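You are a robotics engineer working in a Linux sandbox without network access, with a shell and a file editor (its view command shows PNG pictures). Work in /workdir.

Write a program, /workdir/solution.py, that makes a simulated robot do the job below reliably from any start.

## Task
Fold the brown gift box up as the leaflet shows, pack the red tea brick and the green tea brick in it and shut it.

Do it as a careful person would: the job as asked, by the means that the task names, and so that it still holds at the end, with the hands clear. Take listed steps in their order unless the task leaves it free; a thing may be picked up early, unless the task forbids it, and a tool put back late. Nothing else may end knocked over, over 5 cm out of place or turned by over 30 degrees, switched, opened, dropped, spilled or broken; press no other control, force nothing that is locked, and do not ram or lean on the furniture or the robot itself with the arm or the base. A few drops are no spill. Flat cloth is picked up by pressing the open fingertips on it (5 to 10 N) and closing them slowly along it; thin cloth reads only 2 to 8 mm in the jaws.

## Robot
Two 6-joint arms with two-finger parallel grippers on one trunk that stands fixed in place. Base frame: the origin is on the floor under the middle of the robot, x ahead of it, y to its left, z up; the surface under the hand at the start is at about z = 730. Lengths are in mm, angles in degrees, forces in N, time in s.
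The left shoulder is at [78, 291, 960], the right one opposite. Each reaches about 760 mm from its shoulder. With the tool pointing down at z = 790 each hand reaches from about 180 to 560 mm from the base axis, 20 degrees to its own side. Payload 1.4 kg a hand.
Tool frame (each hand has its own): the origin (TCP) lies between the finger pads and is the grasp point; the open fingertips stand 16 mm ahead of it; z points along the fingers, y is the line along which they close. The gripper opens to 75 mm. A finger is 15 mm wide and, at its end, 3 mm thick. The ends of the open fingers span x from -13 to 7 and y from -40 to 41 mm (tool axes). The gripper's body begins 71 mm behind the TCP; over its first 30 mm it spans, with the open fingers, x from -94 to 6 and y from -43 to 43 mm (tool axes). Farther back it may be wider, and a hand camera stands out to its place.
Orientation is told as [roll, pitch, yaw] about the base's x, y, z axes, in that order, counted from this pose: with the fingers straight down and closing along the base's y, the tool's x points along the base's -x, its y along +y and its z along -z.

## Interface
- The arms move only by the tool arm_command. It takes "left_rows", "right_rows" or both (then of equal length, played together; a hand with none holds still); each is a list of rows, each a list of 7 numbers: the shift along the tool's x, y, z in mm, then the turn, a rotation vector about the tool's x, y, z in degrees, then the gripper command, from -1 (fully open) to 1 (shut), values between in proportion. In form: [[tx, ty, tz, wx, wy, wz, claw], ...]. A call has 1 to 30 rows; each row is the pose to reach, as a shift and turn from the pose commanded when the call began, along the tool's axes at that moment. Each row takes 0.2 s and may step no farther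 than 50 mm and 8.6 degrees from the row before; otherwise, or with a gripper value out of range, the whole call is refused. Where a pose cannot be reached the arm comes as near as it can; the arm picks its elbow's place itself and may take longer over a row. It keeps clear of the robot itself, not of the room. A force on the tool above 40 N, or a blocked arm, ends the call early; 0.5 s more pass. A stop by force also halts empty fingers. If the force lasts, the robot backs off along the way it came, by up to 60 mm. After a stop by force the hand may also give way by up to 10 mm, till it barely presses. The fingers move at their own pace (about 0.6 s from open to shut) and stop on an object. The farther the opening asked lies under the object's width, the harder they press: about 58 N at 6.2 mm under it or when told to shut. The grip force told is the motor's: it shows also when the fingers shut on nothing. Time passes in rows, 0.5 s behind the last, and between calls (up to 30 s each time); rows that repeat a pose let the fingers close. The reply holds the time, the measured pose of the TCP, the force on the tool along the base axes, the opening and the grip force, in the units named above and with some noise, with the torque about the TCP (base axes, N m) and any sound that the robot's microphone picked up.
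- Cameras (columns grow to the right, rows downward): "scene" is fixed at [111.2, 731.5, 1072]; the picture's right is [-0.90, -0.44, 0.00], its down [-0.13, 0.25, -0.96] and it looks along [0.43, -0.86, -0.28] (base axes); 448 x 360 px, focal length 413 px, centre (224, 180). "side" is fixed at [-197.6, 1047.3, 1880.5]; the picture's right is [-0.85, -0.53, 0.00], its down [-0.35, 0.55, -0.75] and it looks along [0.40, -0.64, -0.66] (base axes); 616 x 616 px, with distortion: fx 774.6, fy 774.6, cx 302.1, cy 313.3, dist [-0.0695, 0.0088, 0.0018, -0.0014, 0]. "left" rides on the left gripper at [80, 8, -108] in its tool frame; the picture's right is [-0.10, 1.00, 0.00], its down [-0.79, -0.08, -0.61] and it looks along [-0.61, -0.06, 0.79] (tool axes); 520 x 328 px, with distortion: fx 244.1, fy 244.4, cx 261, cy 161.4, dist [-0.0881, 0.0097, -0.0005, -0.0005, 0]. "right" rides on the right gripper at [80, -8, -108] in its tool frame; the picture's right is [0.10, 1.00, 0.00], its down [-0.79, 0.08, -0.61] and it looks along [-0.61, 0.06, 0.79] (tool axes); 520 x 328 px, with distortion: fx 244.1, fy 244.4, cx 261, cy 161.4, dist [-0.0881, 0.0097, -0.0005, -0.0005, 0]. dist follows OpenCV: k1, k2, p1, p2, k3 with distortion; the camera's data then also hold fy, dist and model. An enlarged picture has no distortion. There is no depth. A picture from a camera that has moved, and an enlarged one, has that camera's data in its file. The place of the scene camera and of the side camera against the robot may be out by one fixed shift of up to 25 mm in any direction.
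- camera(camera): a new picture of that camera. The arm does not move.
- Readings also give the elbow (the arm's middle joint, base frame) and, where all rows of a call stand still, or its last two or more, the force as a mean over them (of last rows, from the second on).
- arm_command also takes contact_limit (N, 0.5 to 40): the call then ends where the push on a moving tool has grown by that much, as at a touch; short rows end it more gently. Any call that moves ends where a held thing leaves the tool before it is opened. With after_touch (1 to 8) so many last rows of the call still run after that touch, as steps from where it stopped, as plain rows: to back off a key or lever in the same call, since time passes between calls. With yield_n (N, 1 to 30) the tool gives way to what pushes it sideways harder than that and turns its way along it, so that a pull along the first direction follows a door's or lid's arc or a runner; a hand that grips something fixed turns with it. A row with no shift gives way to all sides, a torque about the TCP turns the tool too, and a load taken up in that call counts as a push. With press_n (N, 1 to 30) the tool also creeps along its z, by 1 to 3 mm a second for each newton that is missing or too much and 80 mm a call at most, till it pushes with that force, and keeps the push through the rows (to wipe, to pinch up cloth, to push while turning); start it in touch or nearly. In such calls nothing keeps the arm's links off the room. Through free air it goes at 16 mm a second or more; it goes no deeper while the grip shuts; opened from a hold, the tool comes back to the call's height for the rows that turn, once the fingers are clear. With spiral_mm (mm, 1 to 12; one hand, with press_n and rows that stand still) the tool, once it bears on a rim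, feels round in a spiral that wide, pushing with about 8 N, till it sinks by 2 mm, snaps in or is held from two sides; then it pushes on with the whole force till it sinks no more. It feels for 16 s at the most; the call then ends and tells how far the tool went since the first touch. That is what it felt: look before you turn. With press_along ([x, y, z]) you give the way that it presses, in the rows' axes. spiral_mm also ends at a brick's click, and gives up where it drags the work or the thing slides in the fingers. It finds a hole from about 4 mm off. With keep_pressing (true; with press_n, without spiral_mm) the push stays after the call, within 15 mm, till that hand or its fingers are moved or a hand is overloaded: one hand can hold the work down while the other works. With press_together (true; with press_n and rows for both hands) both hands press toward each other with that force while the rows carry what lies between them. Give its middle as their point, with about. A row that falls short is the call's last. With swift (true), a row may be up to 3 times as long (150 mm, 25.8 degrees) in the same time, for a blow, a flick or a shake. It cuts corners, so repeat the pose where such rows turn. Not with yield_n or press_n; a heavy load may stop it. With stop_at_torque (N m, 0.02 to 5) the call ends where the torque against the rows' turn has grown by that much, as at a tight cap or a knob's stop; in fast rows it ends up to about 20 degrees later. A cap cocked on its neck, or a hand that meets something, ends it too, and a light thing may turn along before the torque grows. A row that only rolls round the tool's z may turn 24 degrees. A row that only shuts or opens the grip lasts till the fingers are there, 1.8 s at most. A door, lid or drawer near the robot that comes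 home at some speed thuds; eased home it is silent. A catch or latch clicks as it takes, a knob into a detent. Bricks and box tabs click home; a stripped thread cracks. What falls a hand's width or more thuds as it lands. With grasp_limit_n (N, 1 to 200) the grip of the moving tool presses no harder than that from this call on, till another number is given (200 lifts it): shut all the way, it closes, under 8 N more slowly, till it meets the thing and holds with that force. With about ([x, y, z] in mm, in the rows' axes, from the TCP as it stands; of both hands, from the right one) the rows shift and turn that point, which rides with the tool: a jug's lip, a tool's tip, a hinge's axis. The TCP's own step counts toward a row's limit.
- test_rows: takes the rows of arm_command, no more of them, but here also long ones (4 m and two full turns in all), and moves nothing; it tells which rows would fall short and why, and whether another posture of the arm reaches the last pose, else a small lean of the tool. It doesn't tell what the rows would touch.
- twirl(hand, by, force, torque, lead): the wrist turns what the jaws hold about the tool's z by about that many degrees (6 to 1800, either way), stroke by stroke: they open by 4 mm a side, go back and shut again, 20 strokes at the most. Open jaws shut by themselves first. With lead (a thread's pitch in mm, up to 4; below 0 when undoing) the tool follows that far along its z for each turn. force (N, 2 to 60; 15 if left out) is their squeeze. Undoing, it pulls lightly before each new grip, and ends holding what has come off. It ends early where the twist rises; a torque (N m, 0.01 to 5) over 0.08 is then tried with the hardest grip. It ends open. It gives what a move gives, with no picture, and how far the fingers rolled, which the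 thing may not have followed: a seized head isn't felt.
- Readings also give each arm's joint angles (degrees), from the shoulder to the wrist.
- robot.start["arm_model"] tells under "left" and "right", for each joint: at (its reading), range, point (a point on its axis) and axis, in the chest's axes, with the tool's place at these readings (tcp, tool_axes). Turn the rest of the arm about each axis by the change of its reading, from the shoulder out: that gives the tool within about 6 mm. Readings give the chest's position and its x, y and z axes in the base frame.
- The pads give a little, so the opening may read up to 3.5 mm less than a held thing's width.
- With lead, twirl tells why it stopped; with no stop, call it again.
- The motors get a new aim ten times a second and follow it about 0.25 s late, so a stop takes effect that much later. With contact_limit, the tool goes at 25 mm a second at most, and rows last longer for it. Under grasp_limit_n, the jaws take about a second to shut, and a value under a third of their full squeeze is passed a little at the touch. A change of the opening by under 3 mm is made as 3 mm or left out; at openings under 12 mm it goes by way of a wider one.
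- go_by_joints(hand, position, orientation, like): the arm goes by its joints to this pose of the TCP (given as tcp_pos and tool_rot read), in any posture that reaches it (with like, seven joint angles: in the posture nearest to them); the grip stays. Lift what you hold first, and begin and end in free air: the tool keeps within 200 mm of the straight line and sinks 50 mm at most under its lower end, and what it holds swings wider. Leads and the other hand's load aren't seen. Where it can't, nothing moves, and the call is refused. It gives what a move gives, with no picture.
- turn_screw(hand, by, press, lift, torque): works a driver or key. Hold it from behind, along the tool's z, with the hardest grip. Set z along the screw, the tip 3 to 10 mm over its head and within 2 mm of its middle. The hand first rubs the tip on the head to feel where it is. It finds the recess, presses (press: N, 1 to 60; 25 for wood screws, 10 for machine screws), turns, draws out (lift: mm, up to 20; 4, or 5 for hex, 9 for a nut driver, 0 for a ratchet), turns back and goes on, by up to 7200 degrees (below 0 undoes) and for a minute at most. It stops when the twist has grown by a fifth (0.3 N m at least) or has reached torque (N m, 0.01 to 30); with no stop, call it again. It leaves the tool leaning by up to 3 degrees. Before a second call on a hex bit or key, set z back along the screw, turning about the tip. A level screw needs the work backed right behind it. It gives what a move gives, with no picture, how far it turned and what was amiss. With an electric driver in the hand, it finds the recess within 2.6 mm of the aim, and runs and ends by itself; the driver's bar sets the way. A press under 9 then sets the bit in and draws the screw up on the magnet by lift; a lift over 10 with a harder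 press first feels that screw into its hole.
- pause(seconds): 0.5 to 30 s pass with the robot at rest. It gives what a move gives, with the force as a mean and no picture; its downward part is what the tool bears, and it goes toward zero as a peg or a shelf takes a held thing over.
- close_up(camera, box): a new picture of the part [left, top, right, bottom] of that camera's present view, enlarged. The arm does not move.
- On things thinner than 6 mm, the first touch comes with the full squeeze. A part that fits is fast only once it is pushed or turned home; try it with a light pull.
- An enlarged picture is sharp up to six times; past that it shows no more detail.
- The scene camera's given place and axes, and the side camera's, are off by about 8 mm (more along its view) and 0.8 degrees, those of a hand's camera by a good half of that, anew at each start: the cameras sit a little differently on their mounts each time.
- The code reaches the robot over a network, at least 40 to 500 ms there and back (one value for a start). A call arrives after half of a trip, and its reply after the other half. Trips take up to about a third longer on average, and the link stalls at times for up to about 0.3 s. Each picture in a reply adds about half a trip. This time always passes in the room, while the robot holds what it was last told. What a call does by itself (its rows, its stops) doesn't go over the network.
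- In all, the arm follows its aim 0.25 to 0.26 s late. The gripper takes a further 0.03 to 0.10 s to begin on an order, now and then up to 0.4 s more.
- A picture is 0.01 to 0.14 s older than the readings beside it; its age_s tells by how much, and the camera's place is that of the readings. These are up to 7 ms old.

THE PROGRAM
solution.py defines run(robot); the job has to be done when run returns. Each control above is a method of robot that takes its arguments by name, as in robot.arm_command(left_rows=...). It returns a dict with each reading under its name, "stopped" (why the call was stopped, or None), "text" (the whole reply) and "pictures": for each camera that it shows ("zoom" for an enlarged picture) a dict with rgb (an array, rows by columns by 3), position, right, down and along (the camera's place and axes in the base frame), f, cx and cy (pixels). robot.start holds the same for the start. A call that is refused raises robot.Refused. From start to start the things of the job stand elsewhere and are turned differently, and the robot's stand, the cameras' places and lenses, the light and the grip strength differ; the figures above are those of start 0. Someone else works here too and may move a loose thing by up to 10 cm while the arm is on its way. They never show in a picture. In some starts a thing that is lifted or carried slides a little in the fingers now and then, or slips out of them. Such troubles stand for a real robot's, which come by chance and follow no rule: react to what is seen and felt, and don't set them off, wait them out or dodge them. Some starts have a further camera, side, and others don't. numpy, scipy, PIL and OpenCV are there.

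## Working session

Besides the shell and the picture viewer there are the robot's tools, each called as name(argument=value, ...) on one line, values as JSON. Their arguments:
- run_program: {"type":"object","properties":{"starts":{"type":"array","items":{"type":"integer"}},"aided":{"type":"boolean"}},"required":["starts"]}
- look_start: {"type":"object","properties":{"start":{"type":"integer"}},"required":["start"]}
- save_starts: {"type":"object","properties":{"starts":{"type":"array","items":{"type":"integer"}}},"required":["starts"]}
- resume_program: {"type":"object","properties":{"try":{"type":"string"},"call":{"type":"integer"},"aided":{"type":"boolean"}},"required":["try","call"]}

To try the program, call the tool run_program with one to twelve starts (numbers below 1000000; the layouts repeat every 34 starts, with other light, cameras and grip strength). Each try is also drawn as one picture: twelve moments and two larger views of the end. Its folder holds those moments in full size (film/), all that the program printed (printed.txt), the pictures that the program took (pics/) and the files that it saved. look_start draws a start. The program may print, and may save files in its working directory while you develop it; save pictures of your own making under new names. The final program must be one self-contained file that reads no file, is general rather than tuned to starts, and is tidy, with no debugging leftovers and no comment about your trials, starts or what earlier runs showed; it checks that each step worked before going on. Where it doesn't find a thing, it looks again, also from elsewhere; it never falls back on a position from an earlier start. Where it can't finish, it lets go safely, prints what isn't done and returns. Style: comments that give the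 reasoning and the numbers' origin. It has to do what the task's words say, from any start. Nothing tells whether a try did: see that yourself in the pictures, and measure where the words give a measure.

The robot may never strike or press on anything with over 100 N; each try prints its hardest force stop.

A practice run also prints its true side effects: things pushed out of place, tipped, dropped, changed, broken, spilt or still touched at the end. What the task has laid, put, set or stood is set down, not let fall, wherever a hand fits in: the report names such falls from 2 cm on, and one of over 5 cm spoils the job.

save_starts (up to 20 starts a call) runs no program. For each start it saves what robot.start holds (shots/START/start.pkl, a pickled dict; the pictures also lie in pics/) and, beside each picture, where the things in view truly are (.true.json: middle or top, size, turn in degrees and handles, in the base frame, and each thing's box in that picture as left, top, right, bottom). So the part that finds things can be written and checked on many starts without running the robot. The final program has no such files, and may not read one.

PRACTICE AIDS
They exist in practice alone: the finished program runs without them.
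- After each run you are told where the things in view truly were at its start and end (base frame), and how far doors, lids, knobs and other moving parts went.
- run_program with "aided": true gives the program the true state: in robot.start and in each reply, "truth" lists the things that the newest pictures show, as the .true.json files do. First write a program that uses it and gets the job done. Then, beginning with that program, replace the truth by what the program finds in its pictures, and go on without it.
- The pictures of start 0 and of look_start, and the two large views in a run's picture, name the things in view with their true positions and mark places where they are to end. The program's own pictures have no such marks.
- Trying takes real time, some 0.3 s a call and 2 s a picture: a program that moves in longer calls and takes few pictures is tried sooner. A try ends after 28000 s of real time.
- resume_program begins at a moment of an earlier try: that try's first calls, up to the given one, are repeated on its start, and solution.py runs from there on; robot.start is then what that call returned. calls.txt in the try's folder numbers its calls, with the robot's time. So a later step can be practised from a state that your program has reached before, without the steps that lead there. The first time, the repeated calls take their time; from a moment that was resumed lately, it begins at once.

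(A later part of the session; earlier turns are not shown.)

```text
truly, at the start (base frame, mm): brown gift box middle [447.0, -110.0, 731.0], turned -120.0 degrees; red tea brick middle [436.0, 150.0, 741.0], turned 164.0 degrees; brown gift box inside top [448.0, -111.0, 733.0], turned -120.0 degrees; green tea brick middle [417.0, -307.0, 741.0], turned -72.0 degrees; brown gift box right front ear middle [321.0, -154.0, 731.0], turned to -0.0 degrees (shut 90.0, open 0.0); brown gift box right side middle [396.0, -198.0, 731.0], turned to 0.0 degrees (shut 90.0, open 0.0); brown gift box right back ear middle [471.0, -240.0, 731.0], turned to 0.0 degrees (shut 90.0, open 0.0); brown gift box front wall middle [372.0, -67.0, 731.0], turned to -0.0 degrees (shut 90.0, open 0.0); brown gift box wall top middle [352.0, -56.0, 731.0], turned to -0.0 degrees (shut 90.0, open 0.0); brown gift box inner wall middle [333.0, -44.0, 731.0], turned to 0.0 degrees (shut 90.0, open 0.0); brown gift box back wall middle [522.0, -153.0, 731.0], turned to -0.0 degrees (shut 90.0, open 0.0); brown gift box right lid wing middle [549.0, -274.0, 731.0], turned to 0.0 degrees (shut 90.0, open 0.0); brown gift box left front ear middle [421.0, 21.0, 731.0], turned to -0.0 degrees (shut 90.0, open 0.0); brown gift box left side middle [497.0, -22.0, 731.0], turned to 0.0 degrees (shut 90.0, open 0.0); brown gift box lid middle [592.0, -193.0, 731.0], turned to 0.0 degrees (shut 90.0, open 0.0); brown gift box left back ear middle [571.0, -65.0, 731.0], turned to 0.0 degrees (shut 90.0, open 0.0)
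truly, at the end (base frame, mm): brown gift box middle [352.0, -75.0, 731.0], turned -162.0 degrees; red tea brick middle [380.0, -70.0, 744.0], turned 17.0 degrees; brown gift box inside top [353.0, -77.0, 733.0], turned -162.0 degrees; green tea brick middle [322.0, -84.0, 744.0], turned -162.0 degrees; brown gift box left side middle [430.0, -51.0, 751.0], turned to 88.1 degrees (shut 90.0, open 0.0); brown gift box inner wall middle [334.0, -18.0, 752.0], turned to 98.9 degrees (shut 90.0, open 0.0); brown gift box left front ear middle [388.0, 2.0, 752.0], turned to 89.7 degrees (shut 90.0, open 0.0); brown gift box left back ear middle [429.0, -119.0, 751.0], turned to 86.2 degrees (shut 90.0, open 0.0); brown gift box wall top middle [333.0, -15.0, 771.0], turned to 79.9 degrees (shut 90.0, open 0.0); brown gift box front wall middle [332.0, -12.0, 751.0], turned to 89.3 degrees (shut 90.0, open 0.0); brown gift box back wall middle [377.0, -153.0, 745.0], turned to 42.5 degrees (shut 90.0, open 0.0); brown gift box right front ear middle [278.0, -32.0, 752.0], turned to 89.5 degrees (shut 90.0, open 0.0); brown gift box right back ear middle [315.0, -156.0, 751.0], turned to 84.0 degrees (shut 90.0, open 0.0); brown gift box right side middle [274.0, -100.0, 751.0], turned to 88.3 degrees (shut 90.0, open 0.0); brown gift box lid middle [392.0, -203.0, 806.0], turned to 9.2 degrees (shut 90.0, open 0.0); brown gift box left lid wing middle [464.0, -170.0, 817.0], turned to 84.1 degrees (shut 90.0, open 0.0)
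truly, parts that move: brown gift box right front ear turns from 90 (shut) to 0 (open) degrees: -0 at the start, -13.1 to 139.4 on the way, 89.5 at the end; brown gift box right side turns from 90 (shut) to 0 (open) degrees: 0 at the start, 0 to 140.4 on the way, 88.3 at the end; brown gift box right back ear turns from 90 (shut) to 0 (open) degrees: 0 at the start, -13 to 143.4 on the way, 84 at the end; brown gift box front wall turns from 90 (shut) to 0 (open) degrees: -0 at the start, -0.4 to 93.4 on the way, 89.3 at the end; brown gift box wall top turns from 90 (shut) to 0 (open) degrees: -0 at the start, -0 to 102.4 on the way, 79.9 at the end; brown gift box inner wall turns from 90 (shut) to 0 (open) degrees: 0 at the start, -0.2 to 109.4 on the way, 98.9 at the end; brown gift box back wall turns from 90 (shut) to 0 (open) degrees: -0 at the start, -4.8 to 90.7 on the way, 42.5 at the end; brown gift box right lid wing turns from 90 (shut) to 0 (open) degrees: 0 at the start, 0 to 165.3 on the way, 98.9 at the end

start 90: the program ran to its end; ended at 1280 s after 526 calls; force stops 0; side effects: gift box right side is still touched; picture: runs/053_start90/film.png
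truly, at the start (base frame, mm): brown gift box middle [388.0, 77.0, 731.0], turned -126.0 degrees; red tea brick middle [428.0, 302.0, 741.0], turned 123.0 degrees; brown gift box inside top [390.0, 76.0, 733.0], turned -126.0 degrees; green tea brick middle [403.0, -122.0, 741.0], turned 36.0 degrees; brown gift box left front ear middle [377.0, 210.0, 731.0], turned to -0.0 degrees (shut 90.0, open 0.0); brown gift box inner wall middle [282.0, 154.0, 731.0], turned to 0.0 degrees (shut 90.0, open 0.0); brown gift box wall top middle [300.0, 141.0, 731.0], turned to -0.0 degrees (shut 90.0, open 0.0); brown gift box front wall middle [319.0, 128.0, 731.0], turned to -0.0 degrees (shut 90.0, open 0.0); brown gift box left side middle [448.0, 159.0, 731.0], turned to 0.0 degrees (shut 90.0, open 0.0); brown gift box right front ear middle [258.0, 47.0, 731.0], turned to -0.0 degrees (shut 90.0, open 0.0); brown gift box left back ear middle [517.0, 108.0, 731.0], turned to 0.0 degrees (shut 90.0, open 0.0); brown gift box right side middle [329.0, -5.0, 731.0], turned to 0.0 degrees (shut 90.0, open 0.0); brown gift box back wall middle [458.0, 26.0, 731.0], turned to -0.0 degrees (shut 90.0, open 0.0); brown gift box right back ear middle [398.0, -55.0, 731.0], turned to 0.0 degrees (shut 90.0, open 0.0); brown gift box left lid wing middle [579.0, 51.0, 731.0], turned to 0.0 degrees (shut 90.0, open 0.0); brown gift box lid middle [524.0, -21.0, 731.0], turned to 0.0 degrees (shut 90.0, open 0.0)
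truly, at the end (base frame, mm): brown gift box middle [352.0, -81.0, 732.0], turned -164.0 degrees; red tea brick middle [383.0, -77.0, 745.0], turned 14.0 degrees; brown gift box inside top [353.0, -83.0, 734.0], turned -164.0 degrees; green tea brick middle [324.0, -90.0, 745.0], turned 16.0 degrees; brown gift box right side middle [273.0, -103.0, 752.0], turned to 87.9 degrees (shut 90.0, open 0.0); brown gift box right front ear middle [279.0, -36.0, 753.0], turned to 89.9 degrees (shut 90.0, open 0.0); brown gift box right back ear middle [312.0, -160.0, 752.0], turned to 86.1 degrees (shut 90.0, open 0.0); brown gift box inner wall middle [336.0, -24.0, 754.0], turned to 98.8 degrees (shut 90.0, open 0.0); brown gift box wall top middle [335.0, -20.0, 773.0], turned to 80.0 degrees (shut 90.0, open 0.0); brown gift box front wall middle [334.0, -17.0, 753.0], turned to 89.3 degrees (shut 90.0, open 0.0); brown gift box back wall middle [374.0, -160.0, 745.0], turned to 41.1 degrees (shut 90.0, open 0.0); brown gift box left front ear middle [391.0, -5.0, 753.0], turned to 89.8 degrees (shut 90.0, open 0.0); brown gift box right lid wing middle [314.0, -224.0, 815.0], turned to 98.4 degrees (shut 90.0, open 0.0); brown gift box left back ear middle [427.0, -128.0, 753.0], turned to 85.5 degrees (shut 90.0, open 0.0); brown gift box left side middle [431.0, -59.0, 753.0], turned to 88.1 degrees (shut 90.0, open 0.0); brown gift box lid middle [389.0, -213.0, 804.0], turned to 8.1 degrees (shut 90.0, open 0.0)
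truly, parts that move: brown gift box left front ear turns from 90 (shut) to 0 (open) degrees: -0 at the start, -14.8 to 139.1 on the way, 89.8 at the end; brown gift box inner wall turns from 90 (shut) to 0 (open) degrees: 0 at the start, 0 to 109.8 on the way, 98.8 at the end; brown gift box wall top turns from 90 (shut) to 0 (open) degrees: -0 at the start, -0.8 to 98.4 on the way, 80 at the end; brown gift box front wall turns from 90 (shut) to 0 (open) degrees: -0 at the start, -0.7 to 92.6 on the way, 89.3 at the end; brown gift box left side turns from 90 (shut) to 0 (open) degrees: 0 at the start, 0 to 141.3 on the way, 88.1 at the end; brown gift box right front ear turns from 90 (shut) to 0 (open) degrees: -0 at the start, -13 to 139.4 on the way, 89.9 at the end; brown gift box left back ear turns from 90 (shut) to 0 (open) degrees: 0 at the start, -14.8 to 146.1 on the way, 85.5 at the end; brown gift box right side turns from 90 (shut) to 0 (open) degrees: 0 at the start, 0 to 140.4 on the way, 87.9 at the end

start 92: the program ran to its end; ended at 818 s after 327 calls; force stops 4, the hardest at 45 N; side effects: none; picture: runs/053_start92/film.png
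truly, at the start (base frame, mm): brown gift box middle [443.0, 62.0, 731.0], turned -107.0 degrees; red tea brick middle [499.0, 241.0, 741.0], turned -71.0 degrees; brown gift box inside top [445.0, 62.0, 733.0], turned -107.0 degrees; green tea brick middle [454.0, -204.0, 741.0], turned 160.0 degrees; brown gift box left front ear middle [390.0, 184.0, 731.0], turned to -0.0 degrees (shut 90.0, open 0.0); brown gift box inner wall middle [318.0, 101.0, 731.0], turned to 0.0 degrees (shut 90.0, open 0.0); brown gift box wall top middle [339.0, 95.0, 731.0], turned to -0.0 degrees (shut 90.0, open 0.0); brown gift box front wall middle [361.0, 88.0, 731.0], turned to -0.0 degrees (shut 90.0, open 0.0); brown gift box left side middle [473.0, 159.0, 731.0], turned to 0.0 degrees (shut 90.0, open 0.0); brown gift box right front ear middle [330.0, -8.0, 731.0], turned to -0.0 degrees (shut 90.0, open 0.0); brown gift box left back ear middle [555.0, 133.0, 731.0], turned to 0.0 degrees (shut 90.0, open 0.0); brown gift box right side middle [413.0, -35.0, 731.0], turned to 0.0 degrees (shut 90.0, open 0.0); brown gift box back wall middle [526.0, 36.0, 731.0], turned to -0.0 degrees (shut 90.0, open 0.0); brown gift box right back ear middle [495.0, -60.0, 731.0], turned to 0.0 degrees (shut 90.0, open 0.0); brown gift box left lid wing middle [633.0, 99.0, 731.0], turned to 0.0 degrees (shut 90.0, open 0.0); brown gift box lid middle [603.0, 12.0, 731.0], turned to 0.0 degrees (shut 90.0, open 0.0)
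truly, at the end (base frame, mm): brown gift box middle [436.0, 164.0, 731.0], turned -173.0 degrees; red tea brick middle [395.0, 427.0, 741.0], turned -71.0 degrees; brown gift box inside top [436.0, 162.0, 733.0], turned -173.0 degrees; green tea brick middle [398.0, -421.0, 741.0], turned 69.0 degrees; brown gift box wall top middle [426.0, 249.0, 768.0], turned to 55.2 degrees (shut 90.0, open 0.0); brown gift box inner wall middle [427.0, 235.0, 784.0], turned to 21.6 degrees (shut 90.0, open 0.0); brown gift box right front ear middle [365.0, 221.0, 757.0], turned to 83.9 degrees (shut 90.0, open 0.0); brown gift box front wall middle [427.0, 240.0, 748.0], turned to 57.6 degrees (shut 90.0, open 0.0); brown gift box left front ear middle [491.0, 238.0, 757.0], turned to 81.7 degrees (shut 90.0, open 0.0); brown gift box right side middle [350.0, 153.0, 750.0], turned to 74.0 degrees (shut 90.0, open 0.0); brown gift box left side middle [522.0, 174.0, 750.0], turned to 74.5 degrees (shut 90.0, open 0.0); brown gift box right back ear middle [360.0, 69.0, 750.0], turned to 0.4 degrees (shut 90.0, open 0.0); brown gift box back wall middle [446.0, 78.0, 732.0], turned to 0.2 degrees (shut 90.0, open 0.0); brown gift box lid flap middle [465.0, -78.0, 732.0], turned to 0.2 degrees (shut 90.0, open 0.0); brown gift box left back ear middle [532.0, 89.0, 750.0], turned to 0.6 degrees (shut 90.0, open 0.0); brown gift box right lid wing middle [366.0, -16.0, 732.0], turned to 0.2 degrees (shut 90.0, open 0.0)
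truly, parts that move: brown gift box left front ear turns from 90 (shut) to 0 (open) degrees: -0 at the start, -12.2 to 139.4 on the way, 81.7 at the end; brown gift box inner wall turns from 90 (shut) to 0 (open) degrees: 0 at the start, -0.1 to 45 on the way, 21.6 at the end; brown gift box wall top turns from 90 (shut) to 0 (open) degrees: -0 at the start, -0 to 98.4 on the way, 55.2 at the end; brown gift box front wall turns from 90 (shut) to 0 (open) degrees: -0 at the start, -0.4 to 99.7 on the way, 57.6 at the end; brown gift box left side turns from 90 (shut) to 0 (open) degrees: 0 at the start, 0 to 140.1 on the way, 74.5 at the end; brown gift box right front ear turns from 90 (shut) to 0 (open) degrees: -0 at the start, -11 to 143.4 on the way, 83.9 at the end; brown gift box left back ear turns from 90 (shut) to 0 (open) degrees: 0 at the start, -12.2 to 0.8 on the way, 0.6 at the end; brown gift box right side turns from 90 (shut) to 0 (open) degrees: 0 at the start, 0 to 139.5 on the way, 74 at the end
Stopped: tabs: stopped in row 17 (left hand): the force on the tool passed its limit at 43 N (the readings are from after the stop); the commanded pose is now the measured one. Not done: tabs, left back ear, right back ear, left lid wing, right lid wing, lid flap, back wall, red tea brick, green tea brick, lid

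start 94: the program ran to its end; ended at 1324 s after 552 calls; force stops 4, the hardest at 47 N; side effects: gift box lid is still touched; gift box left dust is still touched; picture: runs/053_start94/film.png
truly, at the start (base frame, mm): brown gift box middle [340.0, -69.0, 731.0], turned -95.0 degrees; red tea brick middle [376.0, 121.0, 741.0], turned -142.0 degrees; brown gift box inside top [341.0, -70.0, 733.0], turned -95.0 degrees; green tea brick middle [397.0, -292.0, 741.0], turned 48.0 degrees; brown gift box right side middle [330.0, -170.0, 731.0], turned to 0.0 degrees (shut 90.0, open 0.0); brown gift box right front ear middle [243.0, -162.0, 731.0], turned to -0.0 degrees (shut 90.0, open 0.0); brown gift box right back ear middle [416.0, -178.0, 731.0], turned to 0.0 degrees (shut 90.0, open 0.0); brown gift box front wall middle [254.0, -62.0, 731.0], turned to -0.0 degrees (shut 90.0, open 0.0); brown gift box right lid wing middle [500.0, -176.0, 731.0], turned to 0.0 degrees (shut 90.0, open 0.0); brown gift box back wall middle [425.0, -77.0, 731.0], turned to -0.0 degrees (shut 90.0, open 0.0); brown gift box wall top middle [231.0, -59.0, 731.0], turned to -0.0 degrees (shut 90.0, open 0.0); brown gift box inner wall middle [208.0, -57.0, 731.0], turned to 0.0 degrees (shut 90.0, open 0.0); brown gift box lid middle [506.0, -85.0, 731.0], turned to 0.0 degrees (shut 90.0, open 0.0); brown gift box left side middle [349.0, 31.0, 731.0], turned to 0.0 degrees (shut 90.0, open 0.0); brown gift box left front ear middle [262.0, 39.0, 731.0], turned to -0.0 degrees (shut 90.0, open 0.0); brown gift box left back ear middle [434.0, 23.0, 731.0], turned to 0.0 degrees (shut 90.0, open 0.0)
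truly, at the end (base frame, mm): brown gift box middle [339.0, 62.0, 732.0], turned -27.0 degrees; red tea brick middle [400.0, 432.0, 741.0], turned -69.0 degrees; brown gift box inside top [340.0, 63.0, 733.0], turned -27.0 degrees; green tea brick middle [402.0, -434.0, 741.0], turned 69.0 degrees; brown gift box left lid wing middle [337.0, 254.0, 738.0], turned to 28.3 degrees (shut 90.0, open 0.0); brown gift box lid middle [415.0, 211.0, 731.0], turned to 0.1 degrees (shut 90.0, open 0.0); brown gift box lid flap middle [447.0, 273.0, 744.0], turned to 55.7 degrees (shut 90.0, open 0.0); brown gift box left back ear middle [316.0, 147.0, 750.0], turned to 84.7 degrees (shut 90.0, open 0.0); brown gift box back wall middle [378.0, 138.0, 732.0], turned to -0.1 degrees (shut 90.0, open 0.0); brown gift box right lid wing middle [484.0, 178.0, 746.0], turned to 95.2 degrees (shut 90.0, open 0.0); brown gift box left side middle [267.0, 99.0, 751.0], turned to 91.6 degrees (shut 90.0, open 0.0); brown gift box right back ear middle [422.0, 93.0, 751.0], turned to 82.2 degrees (shut 90.0, open 0.0); brown gift box left front ear middle [259.0, 31.0, 750.0], turned to 89.5 degrees (shut 90.0, open 0.0); brown gift box right side middle [412.0, 24.0, 751.0], turned to 88.9 degrees (shut 90.0, open 0.0); brown gift box inner wall middle [312.0, 9.0, 753.0], turned to 99.4 degrees (shut 90.0, open 0.0); brown gift box wall top middle [310.0, 5.0, 771.0], turned to 79.4 degrees (shut 90.0, open 0.0)
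truly, parts that move: brown gift box right side turns from 90 (shut) to 0 (open) degrees: 0 at the start, 0 to 138.6 on the way, 88.9 at the end; brown gift box right front ear turns from 90 (shut) to 0 (open) degrees: -0 at the start, -9.1 to 139.3 on the way, 89.5 at the end; brown gift box right back ear turns from 90 (shut) to 0 (open) degrees: 0 at the start, -9.1 to 146.2 on the way, 82.2 at the end; brown gift box front wall turns from 90 (shut) to 0 (open) degrees: -0 at the start, -0.3 to 94.1 on the way, 89.3 at the end; brown gift box right lid wing turns from 90 (shut) to 0 (open) degrees: 0 at the start, 0 to 159.4 on the way, 95.2 at the end; brown gift box back wall turns from 90 (shut) to 0 (open) degrees: -0 at the start, -5.1 to 1.2 on the way, -0.1 at the end; brown gift box wall top turns from 90 (shut) to 0 (open) degrees: -0 at the start, -0 to 100.3 on the way, 79.4 at the end; brown gift box inner wall turns from 90 (shut) to 0 (open) degrees: 0 at the start, 0 to 110 on the way, 99.4 at the end

start 96: the program ran to its end; ended at 961 s after 390 calls; force stops 3, the hardest at 44 N; side effects: none; picture: runs/053_start96/film.png
truly, at the start (base frame, mm): brown gift box middle [453.0, 14.0, 731.0], turned -104.0 degrees; red tea brick middle [519.0, 277.0, 741.0], turned 82.0 degrees; brown gift box inside top [455.0, 13.0, 733.0], turned -104.0 degrees; green tea brick middle [453.0, -177.0, 741.0], turned 72.0 degrees
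truly, at the end (base frame, mm): brown gift box middle [428.0, 40.0, 731.0], turned 160.0 degrees; red tea brick middle [391.0, 436.0, 741.0], turned 110.0 degrees; brown gift box inside top [427.0, 39.0, 733.0], turned 160.0 degrees; green tea brick middle [401.0, -435.0, 741.0], turned 69.0 degrees; brown gift box lid flap middle [344.0, -189.0, 732.0], turned to 0.2 degrees (shut 90.0, open 0.0); brown gift box right front ear middle [389.0, 119.0, 756.0], turned to 96.0 degrees (shut 90.0, open 0.0); brown gift box lid middle [370.0, -117.0, 732.0], turned to 0.1 degrees (shut 90.0, open 0.0); brown gift box left lid wing middle [455.0, -151.0, 732.0], turned to 0.2 degrees (shut 90.0, open 0.0); brown gift box wall top middle [456.0, 119.0, 770.0], turned to 24.1 degrees (shut 90.0, open 0.0); brown gift box inner wall middle [450.0, 102.0, 780.0], turned to 70.2 degrees (shut 90.0, open 0.0); brown gift box right lid wing middle [283.0, -88.0, 732.0], turned to 0.2 degrees (shut 90.0, open 0.0); brown gift box front wall middle [453.0, 111.0, 749.0], turned to 63.9 degrees (shut 90.0, open 0.0); brown gift box right side middle [346.0, 70.0, 751.0], turned to 75.8 degrees (shut 90.0, open 0.0); brown gift box left front ear middle [507.0, 76.0, 756.0], turned to 96.0 degrees (shut 90.0, open 0.0); brown gift box left back ear middle [481.0, -70.0, 750.0], turned to -4.3 degrees (shut 90.0, open 0.0); brown gift box back wall middle [398.0, -41.0, 731.0], turned to -0.0 degrees (shut 90.0, open 0.0)
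truly, parts that move: brown gift box left front ear turns from 90 (shut) to 0 (open) degrees: -0 at the start, -17.2 to 158.3 on the way, 96 at the end; brown gift box inner wall turns from 90 (shut) to 0 (open) degrees: 0 at the start, 0 to 129.8 on the way, 70.2 at the end; brown gift box wall top turns from 90 (shut) to 0 (open) degrees: -0 at the start, -2.8 to 97 on the way, 24.1 at the end; brown gift box front wall turns from 90 (shut) to 0 (open) degrees: -0 at the start, -0.4 to 109.1 on the way, 63.9 at the end; brown gift box left side turns from 90 (shut) to 0 (open) degrees: 0 at the start, 0 to 141.9 on the way, 75.6 at the end; brown gift box right front ear turns from 90 (shut) to 0 (open) degrees: -0 at the start, -14.7 to 158.3 on the way, 96 at the end; brown gift box left back ear turns from 90 (shut) to 0 (open) degrees: 0 at the start, -17.1 to 0 on the way, -4.3 at the end; brown gift box right side turns from 90 (shut) to 0 (open) degrees: 0 at the start, 0 to 141.2 on the way, 75.8 at the end
Stopped: tabs: stopped in row 21 (left hand): the force on the tool passed its limit at 43 N (the readings are from after the stop); the commanded pose is now the measured one. Not done: tabs, left back ear, right back ear, left lid wing, right lid wing, lid flap, back wall, red tea brick, green tea brick, lid

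start 98: the program ran to its end; ended at 819 s after 358 calls; force stops 4, the hardest at 43 N; side effects: none; picture: runs/053_start98/film.png
truly, at the start (base frame, mm): brown gift box middle [391.0, 131.0, 731.0], turned -83.0 degrees; red tea brick middle [474.0, 329.0, 741.0], turned -115.0 degrees; brown gift box inside top [393.0, 132.0, 733.0], turned -83.0 degrees; green tea brick middle [380.0, -97.0, 741.0], turned -140.0 degrees; brown gift box left front ear middle [292.0, 221.0, 731.0], turned to -0.0 degrees (shut 90.0, open 0.0); brown gift box left side middle [379.0, 232.0, 731.0], turned to 0.0 degrees (shut 90.0, open 0.0); brown gift box front wall middle [306.0, 121.0, 731.0], turned to -0.0 degrees (shut 90.0, open 0.0); brown gift box wall top middle [283.0, 118.0, 731.0], turned to -0.0 degrees (shut 90.0, open 0.0); brown gift box inner wall middle [261.0, 115.0, 731.0], turned to 0.0 degrees (shut 90.0, open 0.0); brown gift box left back ear middle [464.0, 242.0, 731.0], turned to 0.0 degrees (shut 90.0, open 0.0); brown gift box back wall middle [477.0, 142.0, 731.0], turned to -0.0 degrees (shut 90.0, open 0.0); brown gift box right front ear middle [317.0, 20.0, 731.0], turned to -0.0 degrees (shut 90.0, open 0.0); brown gift box right side middle [404.0, 31.0, 731.0], turned to 0.0 degrees (shut 90.0, open 0.0); brown gift box left lid wing middle [549.0, 243.0, 731.0], turned to 0.0 degrees (shut 90.0, open 0.0); brown gift box lid middle [557.0, 152.0, 731.0], turned to 0.0 degrees (shut 90.0, open 0.0); brown gift box right back ear middle [489.0, 42.0, 731.0], turned to 0.0 degrees (shut 90.0, open 0.0)
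truly, at the end (base frame, mm): brown gift box middle [420.0, 11.0, 731.0], turned 154.0 degrees; red tea brick middle [398.0, 438.0, 741.0], turned -70.0 degrees; brown gift box inside top [420.0, 10.0, 733.0], turned 154.0 degrees; green tea brick middle [400.0, -428.0, 741.0], turned -110.0 degrees; brown gift box lid flap middle [315.0, -209.0, 732.0], turned to 0.2 degrees (shut 90.0, open 0.0); brown gift box left lid wing middle [430.0, -181.0, 732.0], turned to 0.3 degrees (shut 90.0, open 0.0); brown gift box lid middle [348.0, -140.0, 732.0], turned to -0.2 degrees (shut 90.0, open 0.0); brown gift box right front ear middle [366.0, 120.0, 757.0], turned to 62.5 degrees (shut 90.0, open 0.0); brown gift box right lid wing middle [265.0, -103.0, 732.0], turned to 0.2 degrees (shut 90.0, open 0.0); brown gift box left back ear middle [474.0, -109.0, 736.0], turned to 0.6 degrees (shut 90.0, open 0.0); brown gift box back wall middle [383.0, -67.0, 732.0], turned to 0.2 degrees (shut 90.0, open 0.0); brown gift box right side middle [329.0, 55.0, 736.0], turned to 12.1 degrees (shut 90.0, open 0.0); brown gift box wall top middle [446.0, 64.0, 772.0], turned to 50.8 degrees (shut 90.0, open 0.0); brown gift box front wall middle [448.0, 69.0, 751.0], turned to 96.8 degrees (shut 90.0, open 0.0); brown gift box right back ear middle [293.0, -23.0, 736.0], turned to 0.9 degrees (shut 90.0, open 0.0); brown gift box inner wall middle [437.0, 46.0, 781.0], turned to 11.4 degrees (shut 90.0, open 0.0)
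truly, parts that move: brown gift box left front ear turns from 90 (shut) to 0 (open) degrees: -0 at the start, -12.5 to 170.1 on the way, 62.5 at the end; brown gift box left side turns from 90 (shut) to 0 (open) degrees: 0 at the start, 0 to 140.2 on the way, 12.1 at the end; brown gift box front wall turns from 90 (shut) to 0 (open) degrees: -0 at the start, -0.3 to 142 on the way, 96.8 at the end; brown gift box wall top turns from 90 (shut) to 0 (open) degrees: -0 at the start, -0 to 96 on the way, 50.8 at the end; brown gift box inner wall turns from 90 (shut) to 0 (open) degrees: 0 at the start, 0 to 28.4 on the way, 11.4 at the end; brown gift box left back ear turns from 90 (shut) to 0 (open) degrees: 0 at the start, -12.5 to 0.8 on the way, 0.6 at the end; brown gift box back wall turns from 90 (shut) to 0 (open) degrees: -0 at the start, -1.1 to 3.4 on the way, 0.2 at the end; brown gift box right front ear turns from 90 (shut) to 0 (open) degrees: -0 at the start, -14.8 to 170.1 on the way, 62.5 at the end
Stopped: the box is not in sight. Not done: tabs, left back ear, right back ear, left lid wing, right lid wing, lid flap, back wall, red tea brick, green tea brick, lid

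start 100: the program ran to its end; ended at 872 s after 343 calls; force stops 2, the hardest at 47 N; side effects: none; picture: runs/053_start100/film.png
truly, at the start (base frame, mm): brown gift box middle [503.0, -6.0, 731.0], turned 94.0 degrees; red tea brick middle [417.0, 222.0, 741.0], turned -136.0 degrees; brown gift box inside top [502.0, -6.0, 733.0], turned 94.0 degrees; green tea brick middle [436.0, -252.0, 741.0], turned -102.0 degrees; brown gift box right back ear middle [411.0, 89.0, 731.0], turned to 0.0 degrees (shut 90.0, open 0.0); brown gift box right lid wing middle [328.0, 73.0, 731.0], turned to 0.0 degrees (shut 90.0, open 0.0); brown gift box right side middle [496.0, 95.0, 731.0], turned to 0.0 degrees (shut 90.0, open 0.0); brown gift box back wall middle [417.0, -12.0, 731.0], turned to -0.0 degrees (shut 90.0, open 0.0); brown gift box right front ear middle [583.0, 101.0, 731.0], turned to -0.0 degrees (shut 90.0, open 0.0); brown gift box lid middle [337.0, -18.0, 731.0], turned to 0.0 degrees (shut 90.0, open 0.0); brown gift box lid flap middle [260.0, -23.0, 731.0], turned to 0.0 degrees (shut 90.0, open 0.0); brown gift box front wall middle [589.0, 0.0, 731.0], turned to -0.0 degrees (shut 90.0, open 0.0); brown gift box wall top middle [612.0, 2.0, 731.0], turned to -0.0 degrees (shut 90.0, open 0.0); brown gift box left lid wing middle [341.0, -109.0, 731.0], turned to 0.0 degrees (shut 90.0, open 0.0); brown gift box left back ear middle [425.0, -112.0, 731.0], turned to 0.0 degrees (shut 90.0, open 0.0); brown gift box inner wall middle [635.0, 4.0, 731.0], turned to 0.0 degrees (shut 90.0, open 0.0)
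truly, at the end (base frame, mm): brown gift box middle [438.0, -7.0, 731.0], turned 164.0 degrees; red tea brick middle [398.0, 420.0, 741.0], turned -70.0 degrees; brown gift box inside top [438.0, -8.0, 733.0], turned 164.0 degrees; green tea brick middle [398.0, -418.0, 741.0], turned -110.0 degrees; brown gift box lid flap middle [371.0, -241.0, 732.0], turned to 0.2 degrees (shut 90.0, open 0.0); brown gift box lid middle [392.0, -168.0, 732.0], turned to 0.0 degrees (shut 90.0, open 0.0); brown gift box right lid wing middle [304.0, -145.0, 732.0], turned to 0.5 degrees (shut 90.0, open 0.0); brown gift box left lid wing middle [479.0, -195.0, 732.0], turned to 0.3 degrees (shut 90.0, open 0.0); brown gift box right back ear middle [334.0, -66.0, 751.0], turned to 0.9 degrees (shut 90.0, open 0.0); brown gift box right front ear middle [398.0, 74.0, 755.0], turned to 81.5 degrees (shut 90.0, open 0.0); brown gift box back wall middle [414.0, -90.0, 731.0], turned to 0.0 degrees (shut 90.0, open 0.0); brown gift box wall top middle [463.0, 80.0, 766.0], turned to 27.8 degrees (shut 90.0, open 0.0); brown gift box left back ear middle [495.0, -112.0, 751.0], turned to 1.0 degrees (shut 90.0, open 0.0); brown gift box inner wall middle [459.0, 66.0, 781.0], turned to 62.8 degrees (shut 90.0, open 0.0); brown gift box front wall middle [460.0, 69.0, 747.0], turned to 53.2 degrees (shut 90.0, open 0.0); brown gift box right side middle [357.0, 17.0, 751.0], turned to 80.7 degrees (shut 90.0, open 0.0)
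truly, parts that move: brown gift box right back ear turns from 90 (shut) to 0 (open) degrees: 0 at the start, -12.1 to 1.9 on the way, 0.9 at the end; brown gift box right lid wing turns from 90 (shut) to 0 (open) degrees: 0 at the start, 0 to 0.5 on the way, 0.5 at the end; brown gift box right side turns from 90 (shut) to 0 (open) degrees: 0 at the start, 0 to 140 on the way, 80.7 at the end; brown gift box back wall turns from 90 (shut) to 0 (open) degrees: -0 at the start, -1.3 to 2.1 on the way, 0 at the end; brown gift box right front ear turns from 90 (shut) to 0 (open) degrees: -0 at the start, -12.1 to 139.2 on the way, 81.5 at the end; brown gift box lid turns from 90 (shut) to 0 (open) degrees: 0 at the start, -0.5 to 1 on the way, 0 at the end; brown gift box lid flap turns from 90 (shut) to 0 (open) degrees: 0 at the start, 0 to 0.3 on the way, 0.2 at the end; brown gift box front wall turns from 90 (shut) to 0 (open) degrees: -0 at the start, -0.4 to 93.7 on the way, 53.2 at the end
Stopped: tabs: the front wall does not lock. Not done: tabs, left back ear, right back ear, left lid wing, right lid wing, lid flap, back wall, red tea brick, green tea brick, lid
```

```bash
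cd /workdir; ls; ls runs | tail -30; wc -l src/*.py
```

```text
__pycache__
bak
dev
pics
runs
shots
solution.py
src
start0
048_start7
048_start9
049_start36
049_start40
049_start42
049_start44
049_start46
049_start48
049_start49
049_start50
049_start51
049_start52
049_start54
049_start55
050_start40
050_start49
051_start1
052_start2
053_start100
053_start68
053_start69
053_start71
053_start72
053_start73
053_start81
053_start90
053_start92
053_start94
053_start96
053_start98
   138 src/a_geom.py
   115 src/b_arm.py
   425 src/c_see.py
   251 src/d_rig.py
   110 src/e_plan.py
   859 src/f_work.py
   193 src/g_pack.py
   148 src/h_job.py
  2239 total
```

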